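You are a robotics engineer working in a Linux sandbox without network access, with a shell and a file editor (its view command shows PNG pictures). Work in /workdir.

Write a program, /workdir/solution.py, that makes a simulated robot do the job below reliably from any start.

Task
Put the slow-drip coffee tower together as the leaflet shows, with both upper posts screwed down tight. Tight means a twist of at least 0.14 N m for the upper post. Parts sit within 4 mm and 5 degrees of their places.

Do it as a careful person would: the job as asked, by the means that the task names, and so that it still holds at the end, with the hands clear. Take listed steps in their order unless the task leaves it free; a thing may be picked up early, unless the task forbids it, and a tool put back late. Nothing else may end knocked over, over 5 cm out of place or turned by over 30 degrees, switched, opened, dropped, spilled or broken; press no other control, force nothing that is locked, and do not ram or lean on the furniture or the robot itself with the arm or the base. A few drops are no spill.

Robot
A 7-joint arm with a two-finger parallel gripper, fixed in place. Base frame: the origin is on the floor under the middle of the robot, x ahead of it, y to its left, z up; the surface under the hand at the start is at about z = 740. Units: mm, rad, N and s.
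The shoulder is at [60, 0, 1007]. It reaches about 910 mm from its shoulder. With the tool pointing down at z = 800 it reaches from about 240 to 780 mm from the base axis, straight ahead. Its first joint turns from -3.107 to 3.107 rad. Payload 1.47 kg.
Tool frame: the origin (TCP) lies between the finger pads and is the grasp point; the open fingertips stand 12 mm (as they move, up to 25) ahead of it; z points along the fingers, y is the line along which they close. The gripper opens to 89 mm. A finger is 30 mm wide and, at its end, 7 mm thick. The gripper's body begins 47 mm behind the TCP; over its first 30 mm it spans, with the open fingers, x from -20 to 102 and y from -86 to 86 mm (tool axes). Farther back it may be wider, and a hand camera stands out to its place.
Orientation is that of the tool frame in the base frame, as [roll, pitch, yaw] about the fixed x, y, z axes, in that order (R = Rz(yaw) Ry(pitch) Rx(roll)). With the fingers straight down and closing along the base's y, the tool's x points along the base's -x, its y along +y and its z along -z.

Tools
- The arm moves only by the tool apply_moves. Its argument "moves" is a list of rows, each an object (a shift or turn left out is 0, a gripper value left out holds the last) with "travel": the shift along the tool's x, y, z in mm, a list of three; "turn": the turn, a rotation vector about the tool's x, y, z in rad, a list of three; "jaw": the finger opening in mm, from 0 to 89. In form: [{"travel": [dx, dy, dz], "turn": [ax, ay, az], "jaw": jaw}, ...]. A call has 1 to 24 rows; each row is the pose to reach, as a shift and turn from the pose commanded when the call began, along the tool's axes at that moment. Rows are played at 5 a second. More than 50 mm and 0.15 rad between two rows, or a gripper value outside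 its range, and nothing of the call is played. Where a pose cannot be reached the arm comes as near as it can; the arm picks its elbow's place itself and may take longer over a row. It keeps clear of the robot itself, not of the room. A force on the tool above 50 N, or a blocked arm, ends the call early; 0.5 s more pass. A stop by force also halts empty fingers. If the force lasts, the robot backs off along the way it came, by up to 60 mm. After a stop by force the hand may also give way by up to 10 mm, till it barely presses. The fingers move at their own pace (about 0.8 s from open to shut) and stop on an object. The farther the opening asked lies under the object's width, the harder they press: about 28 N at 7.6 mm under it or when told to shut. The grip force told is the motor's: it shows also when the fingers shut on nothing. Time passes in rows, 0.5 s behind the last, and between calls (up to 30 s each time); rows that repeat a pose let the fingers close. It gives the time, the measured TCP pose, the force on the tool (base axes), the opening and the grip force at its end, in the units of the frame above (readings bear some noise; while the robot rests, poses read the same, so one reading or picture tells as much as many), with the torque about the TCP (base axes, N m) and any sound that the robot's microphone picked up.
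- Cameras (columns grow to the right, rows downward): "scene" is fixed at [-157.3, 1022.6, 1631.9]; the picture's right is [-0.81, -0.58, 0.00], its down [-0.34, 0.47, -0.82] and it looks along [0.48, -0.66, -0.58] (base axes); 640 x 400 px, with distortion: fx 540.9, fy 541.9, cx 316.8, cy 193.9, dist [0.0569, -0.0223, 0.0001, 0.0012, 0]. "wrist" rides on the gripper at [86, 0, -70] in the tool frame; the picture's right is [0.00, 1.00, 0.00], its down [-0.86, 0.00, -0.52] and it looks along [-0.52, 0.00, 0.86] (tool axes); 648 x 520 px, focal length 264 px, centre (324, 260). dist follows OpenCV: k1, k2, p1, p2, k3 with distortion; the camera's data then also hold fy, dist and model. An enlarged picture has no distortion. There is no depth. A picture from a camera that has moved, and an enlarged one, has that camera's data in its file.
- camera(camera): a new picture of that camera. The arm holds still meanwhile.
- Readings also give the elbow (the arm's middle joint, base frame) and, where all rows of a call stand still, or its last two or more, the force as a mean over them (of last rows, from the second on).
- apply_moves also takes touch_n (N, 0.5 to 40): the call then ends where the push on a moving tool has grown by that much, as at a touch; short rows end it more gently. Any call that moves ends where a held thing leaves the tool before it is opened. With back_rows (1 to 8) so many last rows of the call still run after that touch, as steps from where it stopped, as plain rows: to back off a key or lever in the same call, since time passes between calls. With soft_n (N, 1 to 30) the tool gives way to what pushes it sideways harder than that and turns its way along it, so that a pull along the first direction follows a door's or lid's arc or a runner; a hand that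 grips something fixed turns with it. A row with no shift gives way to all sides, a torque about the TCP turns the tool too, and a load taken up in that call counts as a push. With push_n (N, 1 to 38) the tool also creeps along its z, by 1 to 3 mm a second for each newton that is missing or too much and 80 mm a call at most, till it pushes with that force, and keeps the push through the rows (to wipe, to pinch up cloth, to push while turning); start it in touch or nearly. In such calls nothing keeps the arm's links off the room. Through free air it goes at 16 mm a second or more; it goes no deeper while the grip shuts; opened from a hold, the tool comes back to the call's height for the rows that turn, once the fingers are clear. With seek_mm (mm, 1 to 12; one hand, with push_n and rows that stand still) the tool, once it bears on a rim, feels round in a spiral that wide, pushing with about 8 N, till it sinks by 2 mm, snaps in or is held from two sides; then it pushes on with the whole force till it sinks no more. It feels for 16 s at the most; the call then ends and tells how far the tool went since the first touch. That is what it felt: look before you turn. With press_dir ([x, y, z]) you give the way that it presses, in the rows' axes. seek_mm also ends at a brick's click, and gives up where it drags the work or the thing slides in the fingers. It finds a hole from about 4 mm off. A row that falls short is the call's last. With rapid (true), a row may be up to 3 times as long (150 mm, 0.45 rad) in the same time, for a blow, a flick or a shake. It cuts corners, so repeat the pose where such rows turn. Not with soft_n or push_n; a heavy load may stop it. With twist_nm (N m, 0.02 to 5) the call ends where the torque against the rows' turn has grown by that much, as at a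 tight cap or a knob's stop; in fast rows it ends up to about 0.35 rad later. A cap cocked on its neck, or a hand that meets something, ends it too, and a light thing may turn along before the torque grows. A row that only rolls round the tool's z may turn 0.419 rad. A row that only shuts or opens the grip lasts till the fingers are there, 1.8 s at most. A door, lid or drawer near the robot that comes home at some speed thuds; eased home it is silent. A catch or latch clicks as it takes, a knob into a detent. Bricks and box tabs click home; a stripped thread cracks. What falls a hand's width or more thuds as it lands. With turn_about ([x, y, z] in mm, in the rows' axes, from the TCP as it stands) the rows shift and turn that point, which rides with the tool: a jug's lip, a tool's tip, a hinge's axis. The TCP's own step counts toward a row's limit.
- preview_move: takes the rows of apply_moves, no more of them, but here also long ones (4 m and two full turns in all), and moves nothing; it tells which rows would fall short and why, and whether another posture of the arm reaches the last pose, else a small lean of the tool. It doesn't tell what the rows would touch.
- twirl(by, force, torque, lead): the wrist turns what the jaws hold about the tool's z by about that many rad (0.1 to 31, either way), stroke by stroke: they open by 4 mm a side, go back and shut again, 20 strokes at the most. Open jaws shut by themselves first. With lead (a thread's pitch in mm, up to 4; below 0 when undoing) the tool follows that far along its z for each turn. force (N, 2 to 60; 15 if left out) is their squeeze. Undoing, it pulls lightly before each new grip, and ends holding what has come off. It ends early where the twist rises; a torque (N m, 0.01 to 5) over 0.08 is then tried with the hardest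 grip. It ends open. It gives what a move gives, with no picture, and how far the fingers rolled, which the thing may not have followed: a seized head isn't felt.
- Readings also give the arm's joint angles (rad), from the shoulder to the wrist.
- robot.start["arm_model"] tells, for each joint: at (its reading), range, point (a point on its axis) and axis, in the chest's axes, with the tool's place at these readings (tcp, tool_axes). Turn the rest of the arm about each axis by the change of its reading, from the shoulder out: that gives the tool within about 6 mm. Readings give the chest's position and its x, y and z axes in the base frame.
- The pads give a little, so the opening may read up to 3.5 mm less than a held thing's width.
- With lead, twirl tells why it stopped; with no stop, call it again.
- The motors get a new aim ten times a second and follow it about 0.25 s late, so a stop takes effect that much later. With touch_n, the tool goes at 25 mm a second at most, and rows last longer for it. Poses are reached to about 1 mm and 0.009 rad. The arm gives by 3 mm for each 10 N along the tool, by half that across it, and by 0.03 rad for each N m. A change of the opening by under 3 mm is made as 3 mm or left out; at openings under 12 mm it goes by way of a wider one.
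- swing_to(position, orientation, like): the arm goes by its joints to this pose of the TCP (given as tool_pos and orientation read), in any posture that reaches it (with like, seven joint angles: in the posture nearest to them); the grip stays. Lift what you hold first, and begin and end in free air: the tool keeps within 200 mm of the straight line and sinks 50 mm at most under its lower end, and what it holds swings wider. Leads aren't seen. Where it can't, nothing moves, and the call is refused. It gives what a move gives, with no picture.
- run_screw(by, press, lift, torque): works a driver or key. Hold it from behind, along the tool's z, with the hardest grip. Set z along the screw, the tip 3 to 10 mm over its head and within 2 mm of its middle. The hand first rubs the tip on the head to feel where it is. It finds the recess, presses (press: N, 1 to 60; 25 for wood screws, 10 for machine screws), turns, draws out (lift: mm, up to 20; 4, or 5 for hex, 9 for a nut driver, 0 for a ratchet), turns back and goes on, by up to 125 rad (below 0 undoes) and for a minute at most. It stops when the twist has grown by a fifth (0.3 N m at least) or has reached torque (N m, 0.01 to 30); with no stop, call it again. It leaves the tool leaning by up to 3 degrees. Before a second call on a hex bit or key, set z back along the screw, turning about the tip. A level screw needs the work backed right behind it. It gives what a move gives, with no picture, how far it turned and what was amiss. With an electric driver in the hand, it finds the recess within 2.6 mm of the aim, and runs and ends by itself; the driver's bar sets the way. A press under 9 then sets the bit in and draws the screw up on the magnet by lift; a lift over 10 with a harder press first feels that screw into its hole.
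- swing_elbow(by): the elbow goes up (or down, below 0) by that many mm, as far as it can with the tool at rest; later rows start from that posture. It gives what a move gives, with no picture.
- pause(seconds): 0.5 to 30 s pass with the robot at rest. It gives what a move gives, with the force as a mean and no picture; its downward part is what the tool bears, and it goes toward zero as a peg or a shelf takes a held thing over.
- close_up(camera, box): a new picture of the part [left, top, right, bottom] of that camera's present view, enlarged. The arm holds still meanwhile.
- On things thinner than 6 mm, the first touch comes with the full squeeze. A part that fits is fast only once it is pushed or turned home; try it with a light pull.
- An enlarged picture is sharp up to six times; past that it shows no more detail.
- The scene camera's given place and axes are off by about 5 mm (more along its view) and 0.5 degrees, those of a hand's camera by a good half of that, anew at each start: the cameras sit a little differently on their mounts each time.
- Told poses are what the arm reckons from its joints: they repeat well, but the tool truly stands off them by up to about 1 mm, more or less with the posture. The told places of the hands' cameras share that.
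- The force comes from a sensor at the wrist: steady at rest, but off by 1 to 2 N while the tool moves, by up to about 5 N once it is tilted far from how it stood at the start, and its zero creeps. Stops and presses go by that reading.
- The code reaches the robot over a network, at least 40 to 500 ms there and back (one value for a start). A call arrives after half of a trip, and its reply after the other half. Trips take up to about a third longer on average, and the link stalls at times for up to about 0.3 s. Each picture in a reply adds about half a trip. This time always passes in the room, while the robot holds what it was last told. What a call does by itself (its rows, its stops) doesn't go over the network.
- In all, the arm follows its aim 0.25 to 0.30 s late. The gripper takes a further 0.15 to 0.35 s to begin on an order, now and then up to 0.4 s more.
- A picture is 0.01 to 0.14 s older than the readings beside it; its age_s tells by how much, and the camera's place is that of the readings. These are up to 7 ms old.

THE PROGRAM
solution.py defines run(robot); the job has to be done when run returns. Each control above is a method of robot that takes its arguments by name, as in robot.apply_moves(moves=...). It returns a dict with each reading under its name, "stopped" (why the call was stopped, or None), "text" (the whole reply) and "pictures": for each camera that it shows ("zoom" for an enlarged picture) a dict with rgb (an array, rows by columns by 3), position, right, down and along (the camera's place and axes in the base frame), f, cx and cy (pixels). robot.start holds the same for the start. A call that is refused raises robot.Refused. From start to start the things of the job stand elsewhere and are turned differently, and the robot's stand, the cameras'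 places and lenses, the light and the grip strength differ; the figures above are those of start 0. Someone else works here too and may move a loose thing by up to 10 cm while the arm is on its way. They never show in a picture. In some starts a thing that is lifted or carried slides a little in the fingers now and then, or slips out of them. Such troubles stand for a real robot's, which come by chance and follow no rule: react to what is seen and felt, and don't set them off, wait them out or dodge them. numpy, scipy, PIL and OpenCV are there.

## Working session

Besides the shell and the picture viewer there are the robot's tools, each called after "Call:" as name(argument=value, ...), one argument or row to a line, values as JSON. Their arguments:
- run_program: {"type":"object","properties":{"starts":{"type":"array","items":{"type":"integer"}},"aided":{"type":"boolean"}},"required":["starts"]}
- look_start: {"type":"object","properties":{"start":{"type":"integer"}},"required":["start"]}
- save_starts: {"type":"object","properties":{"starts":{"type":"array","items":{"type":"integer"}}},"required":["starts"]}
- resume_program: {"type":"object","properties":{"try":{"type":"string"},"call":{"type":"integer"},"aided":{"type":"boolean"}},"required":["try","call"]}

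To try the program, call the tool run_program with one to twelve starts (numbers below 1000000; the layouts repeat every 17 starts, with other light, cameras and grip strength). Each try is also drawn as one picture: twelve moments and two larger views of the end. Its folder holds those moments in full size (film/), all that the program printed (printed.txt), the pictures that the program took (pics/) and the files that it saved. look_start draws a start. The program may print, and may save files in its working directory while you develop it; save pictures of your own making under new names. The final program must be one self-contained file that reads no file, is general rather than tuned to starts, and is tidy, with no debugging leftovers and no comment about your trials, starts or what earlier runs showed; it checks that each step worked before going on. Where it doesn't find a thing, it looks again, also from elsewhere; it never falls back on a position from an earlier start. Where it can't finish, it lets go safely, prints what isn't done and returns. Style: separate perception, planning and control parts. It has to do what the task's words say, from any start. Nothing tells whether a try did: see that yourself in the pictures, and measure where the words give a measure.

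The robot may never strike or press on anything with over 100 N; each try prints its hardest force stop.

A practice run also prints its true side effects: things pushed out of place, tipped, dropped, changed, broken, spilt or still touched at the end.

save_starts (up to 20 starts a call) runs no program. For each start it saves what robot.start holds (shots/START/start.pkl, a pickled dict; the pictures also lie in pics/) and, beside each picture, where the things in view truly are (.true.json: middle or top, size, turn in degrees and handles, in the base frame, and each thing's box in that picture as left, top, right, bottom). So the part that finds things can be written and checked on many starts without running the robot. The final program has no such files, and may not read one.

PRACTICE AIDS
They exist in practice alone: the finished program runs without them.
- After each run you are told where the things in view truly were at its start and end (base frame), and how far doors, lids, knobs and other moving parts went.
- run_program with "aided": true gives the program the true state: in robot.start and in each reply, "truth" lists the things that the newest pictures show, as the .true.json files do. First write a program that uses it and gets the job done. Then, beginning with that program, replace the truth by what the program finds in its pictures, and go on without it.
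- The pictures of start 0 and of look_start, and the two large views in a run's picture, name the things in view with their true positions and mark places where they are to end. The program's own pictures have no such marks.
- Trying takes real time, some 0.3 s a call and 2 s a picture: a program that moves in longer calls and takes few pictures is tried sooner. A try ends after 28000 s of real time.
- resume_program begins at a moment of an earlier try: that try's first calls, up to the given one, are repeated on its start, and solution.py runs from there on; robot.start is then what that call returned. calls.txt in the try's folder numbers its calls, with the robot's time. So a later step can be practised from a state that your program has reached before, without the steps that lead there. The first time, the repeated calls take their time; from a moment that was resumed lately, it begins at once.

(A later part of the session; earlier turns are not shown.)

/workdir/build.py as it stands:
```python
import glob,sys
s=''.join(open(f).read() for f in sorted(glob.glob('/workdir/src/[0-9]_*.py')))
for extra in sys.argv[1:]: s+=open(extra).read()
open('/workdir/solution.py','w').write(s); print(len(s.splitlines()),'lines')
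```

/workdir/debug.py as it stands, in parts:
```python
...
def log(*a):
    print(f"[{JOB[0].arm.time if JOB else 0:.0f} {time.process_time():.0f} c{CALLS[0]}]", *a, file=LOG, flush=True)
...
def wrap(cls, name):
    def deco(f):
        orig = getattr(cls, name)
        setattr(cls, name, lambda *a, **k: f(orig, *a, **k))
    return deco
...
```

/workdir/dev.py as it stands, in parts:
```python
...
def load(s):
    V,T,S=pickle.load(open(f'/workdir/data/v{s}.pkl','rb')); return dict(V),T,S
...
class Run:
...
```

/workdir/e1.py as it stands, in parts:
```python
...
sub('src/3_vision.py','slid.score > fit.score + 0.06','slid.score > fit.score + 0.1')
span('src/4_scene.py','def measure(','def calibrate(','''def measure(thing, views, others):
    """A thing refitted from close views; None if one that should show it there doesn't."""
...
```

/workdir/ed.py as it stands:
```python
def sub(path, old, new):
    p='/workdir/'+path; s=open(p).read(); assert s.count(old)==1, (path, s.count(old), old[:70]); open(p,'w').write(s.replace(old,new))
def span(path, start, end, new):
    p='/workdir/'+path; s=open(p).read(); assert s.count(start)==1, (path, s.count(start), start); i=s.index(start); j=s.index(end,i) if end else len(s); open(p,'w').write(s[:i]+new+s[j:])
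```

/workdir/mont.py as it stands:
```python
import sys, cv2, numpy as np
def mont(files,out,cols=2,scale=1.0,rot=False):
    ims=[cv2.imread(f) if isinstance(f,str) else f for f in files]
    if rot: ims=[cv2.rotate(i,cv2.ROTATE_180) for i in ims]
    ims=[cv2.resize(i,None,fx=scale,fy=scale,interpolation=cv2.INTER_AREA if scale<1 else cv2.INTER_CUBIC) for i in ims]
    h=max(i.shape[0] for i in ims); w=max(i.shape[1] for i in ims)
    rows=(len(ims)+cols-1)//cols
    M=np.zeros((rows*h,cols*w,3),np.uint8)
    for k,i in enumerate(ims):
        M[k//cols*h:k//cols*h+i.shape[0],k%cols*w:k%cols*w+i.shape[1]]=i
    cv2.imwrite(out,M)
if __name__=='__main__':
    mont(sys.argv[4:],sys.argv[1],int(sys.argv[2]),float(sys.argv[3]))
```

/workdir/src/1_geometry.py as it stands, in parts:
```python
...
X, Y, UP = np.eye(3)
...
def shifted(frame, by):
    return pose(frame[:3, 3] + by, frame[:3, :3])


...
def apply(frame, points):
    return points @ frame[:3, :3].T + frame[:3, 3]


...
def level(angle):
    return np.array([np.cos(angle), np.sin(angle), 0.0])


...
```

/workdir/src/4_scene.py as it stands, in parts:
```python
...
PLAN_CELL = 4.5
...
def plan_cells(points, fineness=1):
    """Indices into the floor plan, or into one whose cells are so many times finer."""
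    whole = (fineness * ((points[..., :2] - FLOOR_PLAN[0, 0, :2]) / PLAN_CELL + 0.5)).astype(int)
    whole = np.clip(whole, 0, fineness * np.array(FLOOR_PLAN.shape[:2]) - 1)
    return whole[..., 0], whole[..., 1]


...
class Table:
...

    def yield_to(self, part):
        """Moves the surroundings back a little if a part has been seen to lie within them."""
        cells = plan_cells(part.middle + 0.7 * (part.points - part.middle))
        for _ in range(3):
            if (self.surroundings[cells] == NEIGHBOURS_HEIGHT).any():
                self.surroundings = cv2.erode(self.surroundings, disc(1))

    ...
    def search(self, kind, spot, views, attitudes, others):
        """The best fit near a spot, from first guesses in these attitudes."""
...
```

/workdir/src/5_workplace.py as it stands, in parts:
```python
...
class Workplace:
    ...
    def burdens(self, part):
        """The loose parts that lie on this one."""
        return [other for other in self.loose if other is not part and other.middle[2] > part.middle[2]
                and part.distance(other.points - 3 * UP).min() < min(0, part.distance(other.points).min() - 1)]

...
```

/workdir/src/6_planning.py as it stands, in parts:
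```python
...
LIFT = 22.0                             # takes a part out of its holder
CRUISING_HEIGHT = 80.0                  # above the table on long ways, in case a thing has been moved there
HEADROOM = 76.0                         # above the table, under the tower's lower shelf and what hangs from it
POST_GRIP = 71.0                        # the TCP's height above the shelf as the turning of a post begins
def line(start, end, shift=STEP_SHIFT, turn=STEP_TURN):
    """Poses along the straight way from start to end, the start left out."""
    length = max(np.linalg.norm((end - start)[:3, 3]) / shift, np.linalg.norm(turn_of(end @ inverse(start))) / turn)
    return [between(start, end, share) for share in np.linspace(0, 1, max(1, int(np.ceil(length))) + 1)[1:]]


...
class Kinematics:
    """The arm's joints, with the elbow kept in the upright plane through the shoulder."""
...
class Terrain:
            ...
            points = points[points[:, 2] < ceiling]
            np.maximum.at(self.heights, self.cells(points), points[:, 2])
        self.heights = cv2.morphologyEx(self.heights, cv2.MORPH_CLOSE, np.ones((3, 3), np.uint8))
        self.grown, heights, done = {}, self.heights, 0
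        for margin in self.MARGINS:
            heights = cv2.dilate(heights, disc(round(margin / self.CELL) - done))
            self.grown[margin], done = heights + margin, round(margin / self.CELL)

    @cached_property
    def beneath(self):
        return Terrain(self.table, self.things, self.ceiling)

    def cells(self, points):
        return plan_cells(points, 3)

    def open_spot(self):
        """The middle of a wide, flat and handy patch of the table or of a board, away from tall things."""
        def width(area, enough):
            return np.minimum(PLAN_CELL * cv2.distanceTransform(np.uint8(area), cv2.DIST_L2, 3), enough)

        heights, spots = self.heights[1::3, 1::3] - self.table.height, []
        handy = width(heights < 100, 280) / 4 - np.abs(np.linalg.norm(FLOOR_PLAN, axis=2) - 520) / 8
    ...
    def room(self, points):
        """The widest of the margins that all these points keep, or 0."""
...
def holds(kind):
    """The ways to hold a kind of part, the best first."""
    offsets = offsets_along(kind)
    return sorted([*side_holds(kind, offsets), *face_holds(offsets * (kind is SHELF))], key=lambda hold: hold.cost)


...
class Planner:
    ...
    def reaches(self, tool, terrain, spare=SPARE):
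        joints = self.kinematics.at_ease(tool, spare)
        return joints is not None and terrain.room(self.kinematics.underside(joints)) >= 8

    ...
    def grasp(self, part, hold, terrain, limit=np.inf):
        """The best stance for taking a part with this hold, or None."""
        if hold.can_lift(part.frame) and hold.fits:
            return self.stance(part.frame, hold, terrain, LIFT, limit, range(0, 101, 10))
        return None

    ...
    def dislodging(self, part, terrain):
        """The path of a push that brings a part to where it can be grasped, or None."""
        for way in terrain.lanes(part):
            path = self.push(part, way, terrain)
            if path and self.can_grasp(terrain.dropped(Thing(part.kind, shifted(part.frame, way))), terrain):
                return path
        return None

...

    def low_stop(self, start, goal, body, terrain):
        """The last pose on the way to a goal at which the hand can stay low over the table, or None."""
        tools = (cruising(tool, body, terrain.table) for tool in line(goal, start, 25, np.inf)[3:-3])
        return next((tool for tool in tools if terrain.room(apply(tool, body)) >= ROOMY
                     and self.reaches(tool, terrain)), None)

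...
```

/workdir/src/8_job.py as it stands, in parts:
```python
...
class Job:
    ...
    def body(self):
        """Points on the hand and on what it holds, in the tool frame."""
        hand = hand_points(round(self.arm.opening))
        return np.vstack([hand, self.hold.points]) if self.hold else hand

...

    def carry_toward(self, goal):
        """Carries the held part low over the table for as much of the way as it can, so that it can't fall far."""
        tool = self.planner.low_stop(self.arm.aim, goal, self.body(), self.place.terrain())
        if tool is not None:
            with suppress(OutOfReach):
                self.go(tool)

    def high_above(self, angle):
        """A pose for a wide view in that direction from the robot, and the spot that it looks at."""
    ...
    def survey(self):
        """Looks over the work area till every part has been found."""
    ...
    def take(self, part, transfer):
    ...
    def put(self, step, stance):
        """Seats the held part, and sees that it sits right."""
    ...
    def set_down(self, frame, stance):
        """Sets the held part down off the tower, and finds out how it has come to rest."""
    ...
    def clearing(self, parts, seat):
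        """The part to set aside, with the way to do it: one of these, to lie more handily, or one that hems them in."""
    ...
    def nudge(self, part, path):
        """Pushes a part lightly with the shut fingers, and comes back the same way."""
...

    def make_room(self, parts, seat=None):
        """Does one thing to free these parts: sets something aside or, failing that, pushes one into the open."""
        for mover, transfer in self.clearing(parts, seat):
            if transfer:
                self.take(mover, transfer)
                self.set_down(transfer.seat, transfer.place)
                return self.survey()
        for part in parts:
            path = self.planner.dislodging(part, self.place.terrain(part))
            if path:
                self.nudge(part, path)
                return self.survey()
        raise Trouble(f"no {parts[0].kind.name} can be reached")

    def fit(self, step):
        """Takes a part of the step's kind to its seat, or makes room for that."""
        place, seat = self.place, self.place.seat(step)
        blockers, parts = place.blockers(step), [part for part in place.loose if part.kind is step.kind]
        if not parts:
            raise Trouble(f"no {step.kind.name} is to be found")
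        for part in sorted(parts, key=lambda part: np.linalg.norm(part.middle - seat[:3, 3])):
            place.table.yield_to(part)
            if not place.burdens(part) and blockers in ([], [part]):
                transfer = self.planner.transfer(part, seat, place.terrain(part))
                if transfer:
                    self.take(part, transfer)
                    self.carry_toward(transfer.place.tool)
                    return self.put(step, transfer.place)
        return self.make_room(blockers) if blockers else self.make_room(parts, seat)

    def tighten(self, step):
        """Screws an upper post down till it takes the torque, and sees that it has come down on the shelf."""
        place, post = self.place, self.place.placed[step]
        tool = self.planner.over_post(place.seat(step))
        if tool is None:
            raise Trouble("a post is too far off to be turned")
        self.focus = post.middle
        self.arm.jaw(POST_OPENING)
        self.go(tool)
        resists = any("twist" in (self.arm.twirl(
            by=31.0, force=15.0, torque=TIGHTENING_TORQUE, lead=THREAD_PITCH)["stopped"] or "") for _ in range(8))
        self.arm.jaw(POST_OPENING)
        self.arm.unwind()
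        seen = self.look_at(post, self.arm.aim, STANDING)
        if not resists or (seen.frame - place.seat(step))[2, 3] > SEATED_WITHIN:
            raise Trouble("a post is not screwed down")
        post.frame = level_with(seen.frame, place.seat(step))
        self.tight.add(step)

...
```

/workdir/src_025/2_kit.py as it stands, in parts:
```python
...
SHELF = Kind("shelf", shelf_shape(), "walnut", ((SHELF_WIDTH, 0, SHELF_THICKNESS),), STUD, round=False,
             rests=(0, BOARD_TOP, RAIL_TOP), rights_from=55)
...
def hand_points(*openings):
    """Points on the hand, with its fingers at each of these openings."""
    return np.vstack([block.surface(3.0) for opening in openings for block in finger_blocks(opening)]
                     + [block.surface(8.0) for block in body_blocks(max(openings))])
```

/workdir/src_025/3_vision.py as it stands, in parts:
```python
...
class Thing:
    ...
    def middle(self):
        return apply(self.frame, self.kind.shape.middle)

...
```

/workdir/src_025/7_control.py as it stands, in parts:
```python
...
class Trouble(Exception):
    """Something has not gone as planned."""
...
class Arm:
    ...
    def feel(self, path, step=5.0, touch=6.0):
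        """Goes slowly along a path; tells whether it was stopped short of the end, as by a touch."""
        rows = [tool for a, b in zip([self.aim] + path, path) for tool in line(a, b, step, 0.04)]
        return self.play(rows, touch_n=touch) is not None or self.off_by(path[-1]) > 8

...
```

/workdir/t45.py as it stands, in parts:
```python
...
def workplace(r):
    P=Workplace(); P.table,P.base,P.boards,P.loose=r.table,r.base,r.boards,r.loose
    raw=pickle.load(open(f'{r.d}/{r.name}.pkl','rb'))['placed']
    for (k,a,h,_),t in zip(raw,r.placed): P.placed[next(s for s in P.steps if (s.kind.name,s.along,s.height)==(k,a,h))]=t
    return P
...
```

View /workdir/tmp/a.png

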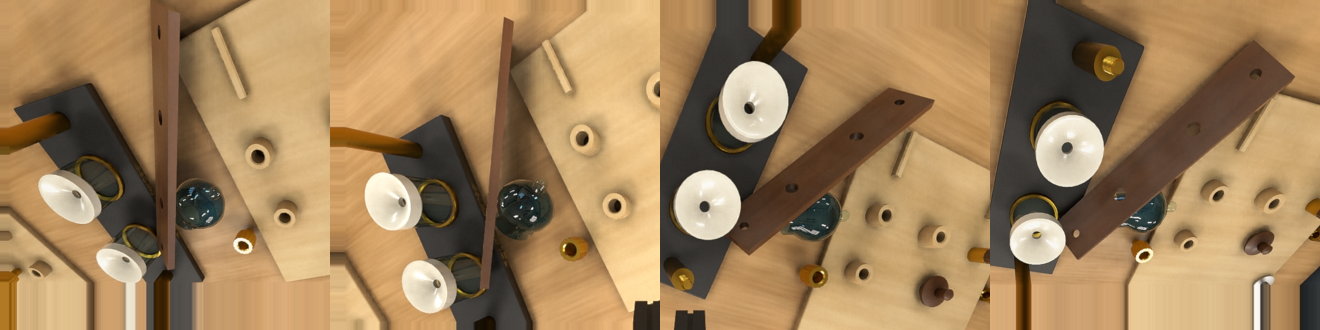

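```bash
cd /workdir && grep -B3 -A1 "^\[1998.*NOTE" runs/026_start229/log.txt | sed 's/  */ /g' | cut -c1-260; sed -n '778,786p' runs/026_start229/calls.txt; cat > t64.py <<'E'
from dev import *
import re
# all real slips: where, how high, how far from the table's edge, outcome
for d in sorted(glob.glob('runs/0[12][0-9]_start*')):
    if not os.path.exists(d+'/log.txt') or int(d[5:8])<19: continue
    L=open(d+'/log.txt').read().split('\n'); top=None
    for i,l in enumerate(L):
        m=re.search(r'  take (\w+) \[(.*?)\]',l)
        if m: kind,src=m[1],np.array(m[2].split(),float)
        if 'NOTE' in l and 'held thing left' in l:
            p=np.array(eval(re.findall(r'\[[-\d., ]+\]',l)[-1]))
            if top is None:
                try: top=pickle.load(open(d+'/end.pkl','rb'))['table']['top']
                except Exception: break
                dist=4.5*(cv2.distanceTransform(np.uint8(top),cv2.DIST_L2,3)-cv2.distanceTransform(np.uint8(~top),cv2.DIST_L2,3))
            n=next((re.search(r'new %s \[(.*?)\] tilt (\S+)'%kind,k) for k in L[i:i+14] if re.search(r'new %s \['%kind,k)),None)
            q=np.array(n[1].split(),float) if n else None
            print(d[5:],kind,'z %.0f'%p[2],'from src %.0f'%np.linalg.norm((p-src)[:2]),'edge %.0f'%dist[plan_cells(p)],'went %.0f tilt %s'%(np.linalg.norm((q-p)[:2]),n[2]) if n else 'LOST')
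E
python3 t64.py
```

```text
[1969 640 c772] take finial [ 44.9 706.2 752. ] tilt 0.0 score 0.71 costs 1.9 1.8 1.8 foot [-0. 0. 28.99] ax [ 0. 0. -1.]
[1989 641 c780] measure finial [199, 200] d [-0.08 -0.08 -0.23] [ 0. 0. -0.] score 0.80
[1996 641 c783] taken 19.7
[1998 641 c784] NOTE: stopped in row 4: the held thing left the tool; the commanded pose is now the measured one [] [0.2, -0.2, -0.5] [44.2, 706.3, 865.0] 0.0
[1998 641 c784] TROUBLE a move was stopped (stopped in row 4: the held thing left the tool; the commanded pose is now the measured one) [ 44.2 706.3 865. ] 0.0
778 1982.2 s apply_moves
779 1982.5 s close_up
780 1984.0 s apply_moves
781 1986.6 s apply_moves
782 1989.4 s apply_moves
783 1989.7 s close_up
784 1992.5 s apply_moves
785 1994.1 s apply_moves
786 1995.9 s apply_moves
019_start14 finial z 867 from src 0 edge 69 went 19 tilt 90.4
020_start108 spreader z 886 from src 0 edge 152 went 90 tilt 0.0
020_start108 finial z 791 from src 0 edge 37 LOST
022_start105 funnel z 855 from src 343 edge 146 went 10 tilt 6.6
022_start105 funnel z 800 from src 2 edge 138 went 1 tilt 6.6
023_start115 funnel z 854 from src 1 edge 115 went 1 tilt 0.0
023_start115 finial z 831 from src 1 edge 185 went 23 tilt 88.7
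023_start117 server z 893 from src 0 edge 111 went 2 tilt 0.0
023_start117 finial z 904 from src 127 edge 165 went 61 tilt 0.0
023_start125 funnel z 830 from src 1 edge 115 went 1 tilt 0.0
023_start125 finial z 990 from src 92 edge 123 went 142 tilt 91.4
023_start130 server z 819 from src 1 edge 112 LOST
023_start130 funnel z 790 from src 6 edge 64 LOST
024_start200 shelf z 800 from src 1 edge 230 LOST
024_start201 funnel z 809 from src 1 edge 112 went 2 tilt 0.0
024_start202 spreader z 878 from src 129 edge 201 went 41 tilt 17.6
024_start203 shelf z 851 from src 50 edge 154 went 47 tilt 0.0
024_start208 funnel z 861 from src 213 edge 183 went 47 tilt 33.3
024_start208 spreader z 838 from src 5 edge 80 went 7 tilt 31.2
025_start213 valve z 792 from src 22 edge 154 LOST
025_start214 cylinder z 922 from src 12 edge 35 went 69 tilt 89.8
025_start217 cylinder z 837 from src 25 edge 148 went 46 tilt 90.0
025_start217 cylinder z 837 from src 25 edge 148 went 46 tilt 90.0
025_start217 shelf z 1008 from src 318 edge 246 went 178 tilt 0.0
025_start219 server z 856 from src 49 edge 121 went 23 tilt 0.0
025_start219 shelf z 824 from src 4 edge 312 went 6 tilt 10.0
025_start219 spreader z 877 from src 14 edge 165 went 50 tilt 121.6
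025_start220 funnel z 819 from src 0 edge 263 went 1 tilt 0.0
025_start221 shelf z 802 from src 50 edge 138 went 313 tilt 19.6
026_start225 shelf z 788 from src 76 edge 185 LOST
026_start228 server z 889 from src 7 edge 90 went 15 tilt 14.6
026_start228 valve z 820 from src 0 edge 176 went 28 tilt 0.0
026_start228 valve z 823 from src 1 edge 193 LOST
026_start229 finial z 865 from src 1 edge 62 went 532 tilt 31.5
026_start232 shelf z 847 from src 101 edge 206 went 98 tilt 12.5
026_start233 server z 820 from src 5 edge 120 went 143 tilt 0.3
```

```bash
cd /workdir && cat > tmp/e.py <<'E'
from ed import *
sub('src/4_scene.py','''    def yield_to(self, part):''','''    @cached_property
    def margins(self):
        """How far each cell of the floor plan is inside the table's edge."""
        return PLAN_CELL * cv2.distanceTransform(np.uint8(self.top), cv2.DIST_L2, 3)

    def yield_to(self, part):''')
sub('src/6_planning.py','''HEADROOM = 76.0 ''','''WELL_INSIDE = 130.0                     # the table's edge, where a part that falls stays on the table
HEADROOM = 76.0 ''')
sub('src/6_planning.py','''    def low_stop(self, start, goal, body, terrain):''','''    def inward(self, start, body, terrain):
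        """A low path away from the table's edge; it is empty if the edge is far off or there is no room."""
        def margin(tool):
            return min(terrain.table.margins[plan_cells(tool[:3, 3])], WELL_INSIDE)

        paths = [[shifted(start, rise * UP + gone * level(angle)) for gone in (0, far)]
                 for rise, far, angle in product((0, 15), (50, 80, 110), np.arange(16) * np.pi / 8)]
        for raised, end in sorted(paths, key=lambda path: -margin(path[1])):
            if (margin(end) > margin(start) + 30 and self.reaches(end, terrain)
                    and all(terrain.room(apply(tool, body)) >= 8 for tool in line(raised, end, 8))):
                return [raised, end]
        return []

    def low_stop(self, start, goal, body, terrain):''')
span('src/8_job.py','    def carry_toward(self, goal):','        if tool is not None:','''    def carry_toward(self, goal):
        """Carries the held part low over the table for as much of the way as it can, so that it can't fall far."""
        terrain = self.place.terrain()
        inward = self.planner.inward(self.arm.aim, self.body(), terrain)
        if inward and self.arm.feel(inward):
            raise Trouble(f"a {self.hold.kind.name} has slipped or met something")
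        tool = self.planner.low_stop(self.arm.aim, goal, self.body(), terrain)
''')
span('src/8_job.py','    def make_room(self, parts, seat=None):','    def tighten(self, step):','''    def make_room(self, parts, seat=None):
        """Frees one of these parts by setting something aside or pushing it into the open; tells whether it could."""
        for mover, transfer in self.clearing(parts, seat):
            if transfer:
                self.take(mover, transfer)
                self.set_down(transfer.seat, transfer.place)
                return True
        for part in parts:
            path = self.planner.dislodging(part, self.place.terrain(part))
            if path:
                self.nudge(part, path)
                return True
        return False

    def fit(self, step):
        """Takes a part of the step's kind to its seat, or makes room for that."""
        place, seat = self.place, self.place.seat(step)
        blockers, parts = place.blockers(step), [part for part in place.loose if part.kind is step.kind]
        if not parts:
            raise Trouble(f"no {step.kind.name} is to be found")
        for part in sorted(parts, key=lambda part: np.linalg.norm(part.middle - seat[:3, 3])):
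            place.table.yield_to(part)
            if not place.burdens(part) and blockers in ([], [part]):
                transfer = self.planner.transfer(part, seat, place.terrain(part))
                if transfer:
                    self.take(part, transfer)
                    self.carry_toward(transfer.place.tool)
                    return self.put(step, transfer.place)
            if step.kind is SHELF and len(parts) > 1 and self.make_room([part], seat):    # while the tower is low
                return self.survey()
        if not self.make_room(blockers or parts, None if blockers else seat):
            raise Trouble(f"no {(blockers or parts)[0].kind.name} can be reached")
        return self.survey()

''')
E
PYTHONPATH=. python3 tmp/e.py; cat >> debug.py <<'E'
@wrap(Planner, "inward")
def _(orig, self, start, body, terrain):
    r = orig(self, start, body, terrain); m = lambda t: round(float(terrain.table.margins[plan_cells(t[:3, 3])]))
    if r or m(start) < 100: log("    inward", JOB[0].hold.kind.name, m(start), r and (m(r[1]), (r[1] - start)[:3, 3].round()))
    return r
E
awk 'length>120' src/*.py; grep -B12 -A12 "^\[344.*review" runs/026_start226/log.txt | grep -v swing | sed 's/  */ /g' | cut -c1-170
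```

```text
[279 64 c121] hand 36 d [-0.35 0.09 -0.32] [-0. -0.1 -0. ] score 0.63
[284 65 c124] hand 37 d [0.03 0.22 0.03] [-0. 0.1 0. ] score 0.59
[289 65 c126] lower from [ 0.22 0.07 12.99] to [0.52 1.07 0.69] calls 1 52.1
[293 65 c129] seated True d [ 0.38 -0.12 -0. ] [ 0. 0. -0.] score 0.73
[293 65 c129] STEP server 45.0
[293 65 c129] take server [ 12.9 501.1 763.2] tilt 0.0 score 0.59 costs 0.7 0.4 0.5 foot [-0. 0. 46.47] ax [ 0. 0. -1.]
[305 66 c137] measure server [39, 40] d [ 0.26 -0.27 -0.01] [0. 0. 0.] score 0.66
[312 66 c140] taken 53.5
[317 66 c142] carried 308 left 94 z 867 5s
[319 66 c144] INJECT server [408.6, 434.9, 871.6]
[323 66 c145] NOTE: injected slipped [] [0.2, -0.5, -0.5] [408.6, 434.9, 871.6] 0.0
[323 66 c145] TROUBLE a move was stopped (injected slipped) [408.6 434.9 871.6] 0.0
[344 255 c155] review 2 views 42-45 base [376.75 432.79 740.74] mount [ 3.37 -0.83 -1.71] missing []
[344 255 c155] new server [630.6 148. 792.9] tilt 153.7 score 0.49
[344 255 c155] UNKNOWN drip server [413.0, 460.0, 774.0] -138.0 0
[411 486 c178] verify [46, 47, 48, 49] server [630.6 148. 792.9] tilt 153.7 score 0.49 -> gone
[411 486 c178] new server [414.1 459.3 773.1] tilt 0.0 score 0.45
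[470 494 c197] verify [50, 51, 52, 53] server [414.1 459.3 773.1] tilt 0.0 score 0.45 -> 0.62
[470 494 c197] STEP server 45.0
[470 495 c197] take server [413.4 459.7 773.8] tilt 0.0 score 0.62 costs 0.8 0.6 0.6 foot [-0. 0. 48.47] ax [ 0. 0. -1.]
[486 496 c202] measure server [54, 55] d [-0.08 0.06 1.49] [ 0. -0. -0.] score 0.72
[493 496 c205] taken 54.0
[493 496 c205] carried 0 left 2 z 824 0s
[499 496 c210] measure base [56, 57] d [ 0.62 -0.52 0.48] [ 0. 0. -0.1] score 0.42
[499 497 c211] hand 58 d [-0.05 -0.19 -0.05] [0. 0. 0.] score 0.60
```

```bash
cd /workdir && rm -rf runs/024_*/pics runs/025_*/pics; df -h . | tail -1; python3 build.py debug.py && cat > t65.py <<'E'
from t45 import *
for s in (224,229,234,227):
    r=Run(f'026_start{s}','survey'); r.name='survey'; P=workplace(r); pl=Planner(Kinematics(r.start))
    for part in P.loose:
        if P.table.margins[plan_cells(part.middle)]<100:
            ter=P.terrain(part); h,st=next(((h,st) for h in holds(part.kind) for st in [pl.grasp(part,h,ter)] if st),(None,None))
            if not h: continue
            start=shifted(st.tool,LIFT*UP); t0=time.time(); p=pl.inward(start,np.vstack([hand_points(round(h.width)),h.points]),ter); m=lambda t:round(float(P.table.margins[plan_cells(t[:3,3])]))
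            print(s,part.kind.name,part.middle.round(),m(start),p and (m(p[1]),(p[1]-start)[:3,3].round()),f'{time.time()-t0:.1f}')
E
python3 t65.py
```

```text
/dev/vda        252G  6.1G   76G   8% /
2476 lines
224 funnel [ 414. -374.  749.] 56 (112, array([57., 57., 15.])) 0.1
224 lid [335. 539. 753.] 52 (129, array([ 78., -78.,   0.])) 0.0
224 server [374. -61. 770.] 95 (142, array([50.,  0.,  0.])) 0.0
224 server [341. 308. 767.] 56 (133, array([ 78., -78.,   0.])) 0.0
224 valve [312. 381. 757.] 30 (138, array([110.,   0.,  15.])) 0.0
224 finial [503. 573. 752.] 60 (99, array([-102.,  -42.,    0.])) 0.1
229 funnel [ 26. 520. 750.] 55 (134, array([57., 57.,  0.])) 0.0
229 cylinder [719.  55. 774.] 55 (158, array([-102.,   42.,   15.])) 0.1
229 valve [ 93. 450. 757.] 55 (129, array([  0., 110.,   0.])) 0.0
229 finial [771. 102. 752.] 60 (92, array([-50.,   0.,  15.])) 0.1
229 finial [ 45. 706. 752.] 62 (136, array([ 31., -74.,   0.])) 0.0
234 lid [102. 460. 759.] 55 (152, array([102.,  42.,   0.])) 0.0
234 cylinder [632.  50. 775.] 72 (136, array([-31.,  74.,   0.])) 0.0
234 server [-78. 608. 763.] 57 (129, array([102.,  42.,  15.])) 0.0
234 spreader [  7. 699. 759.] 84 (134, array([ 35., -35.,   0.])) 0.0
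227 spreader [736.  66. 753.] 60 (142, array([-102.,   42.,   15.])) 0.1
227 valve [130. 466. 757.] 43 (121, array([  0., 110.,  15.])) 0.0
227 finial [ 24. 664. 752.] 74 (123, array([ 46., -19.,   0.])) 0.0
227 finial [688.  24. 752.] 60 (134, array([-31.,  74.,  15.])) 0.0
```

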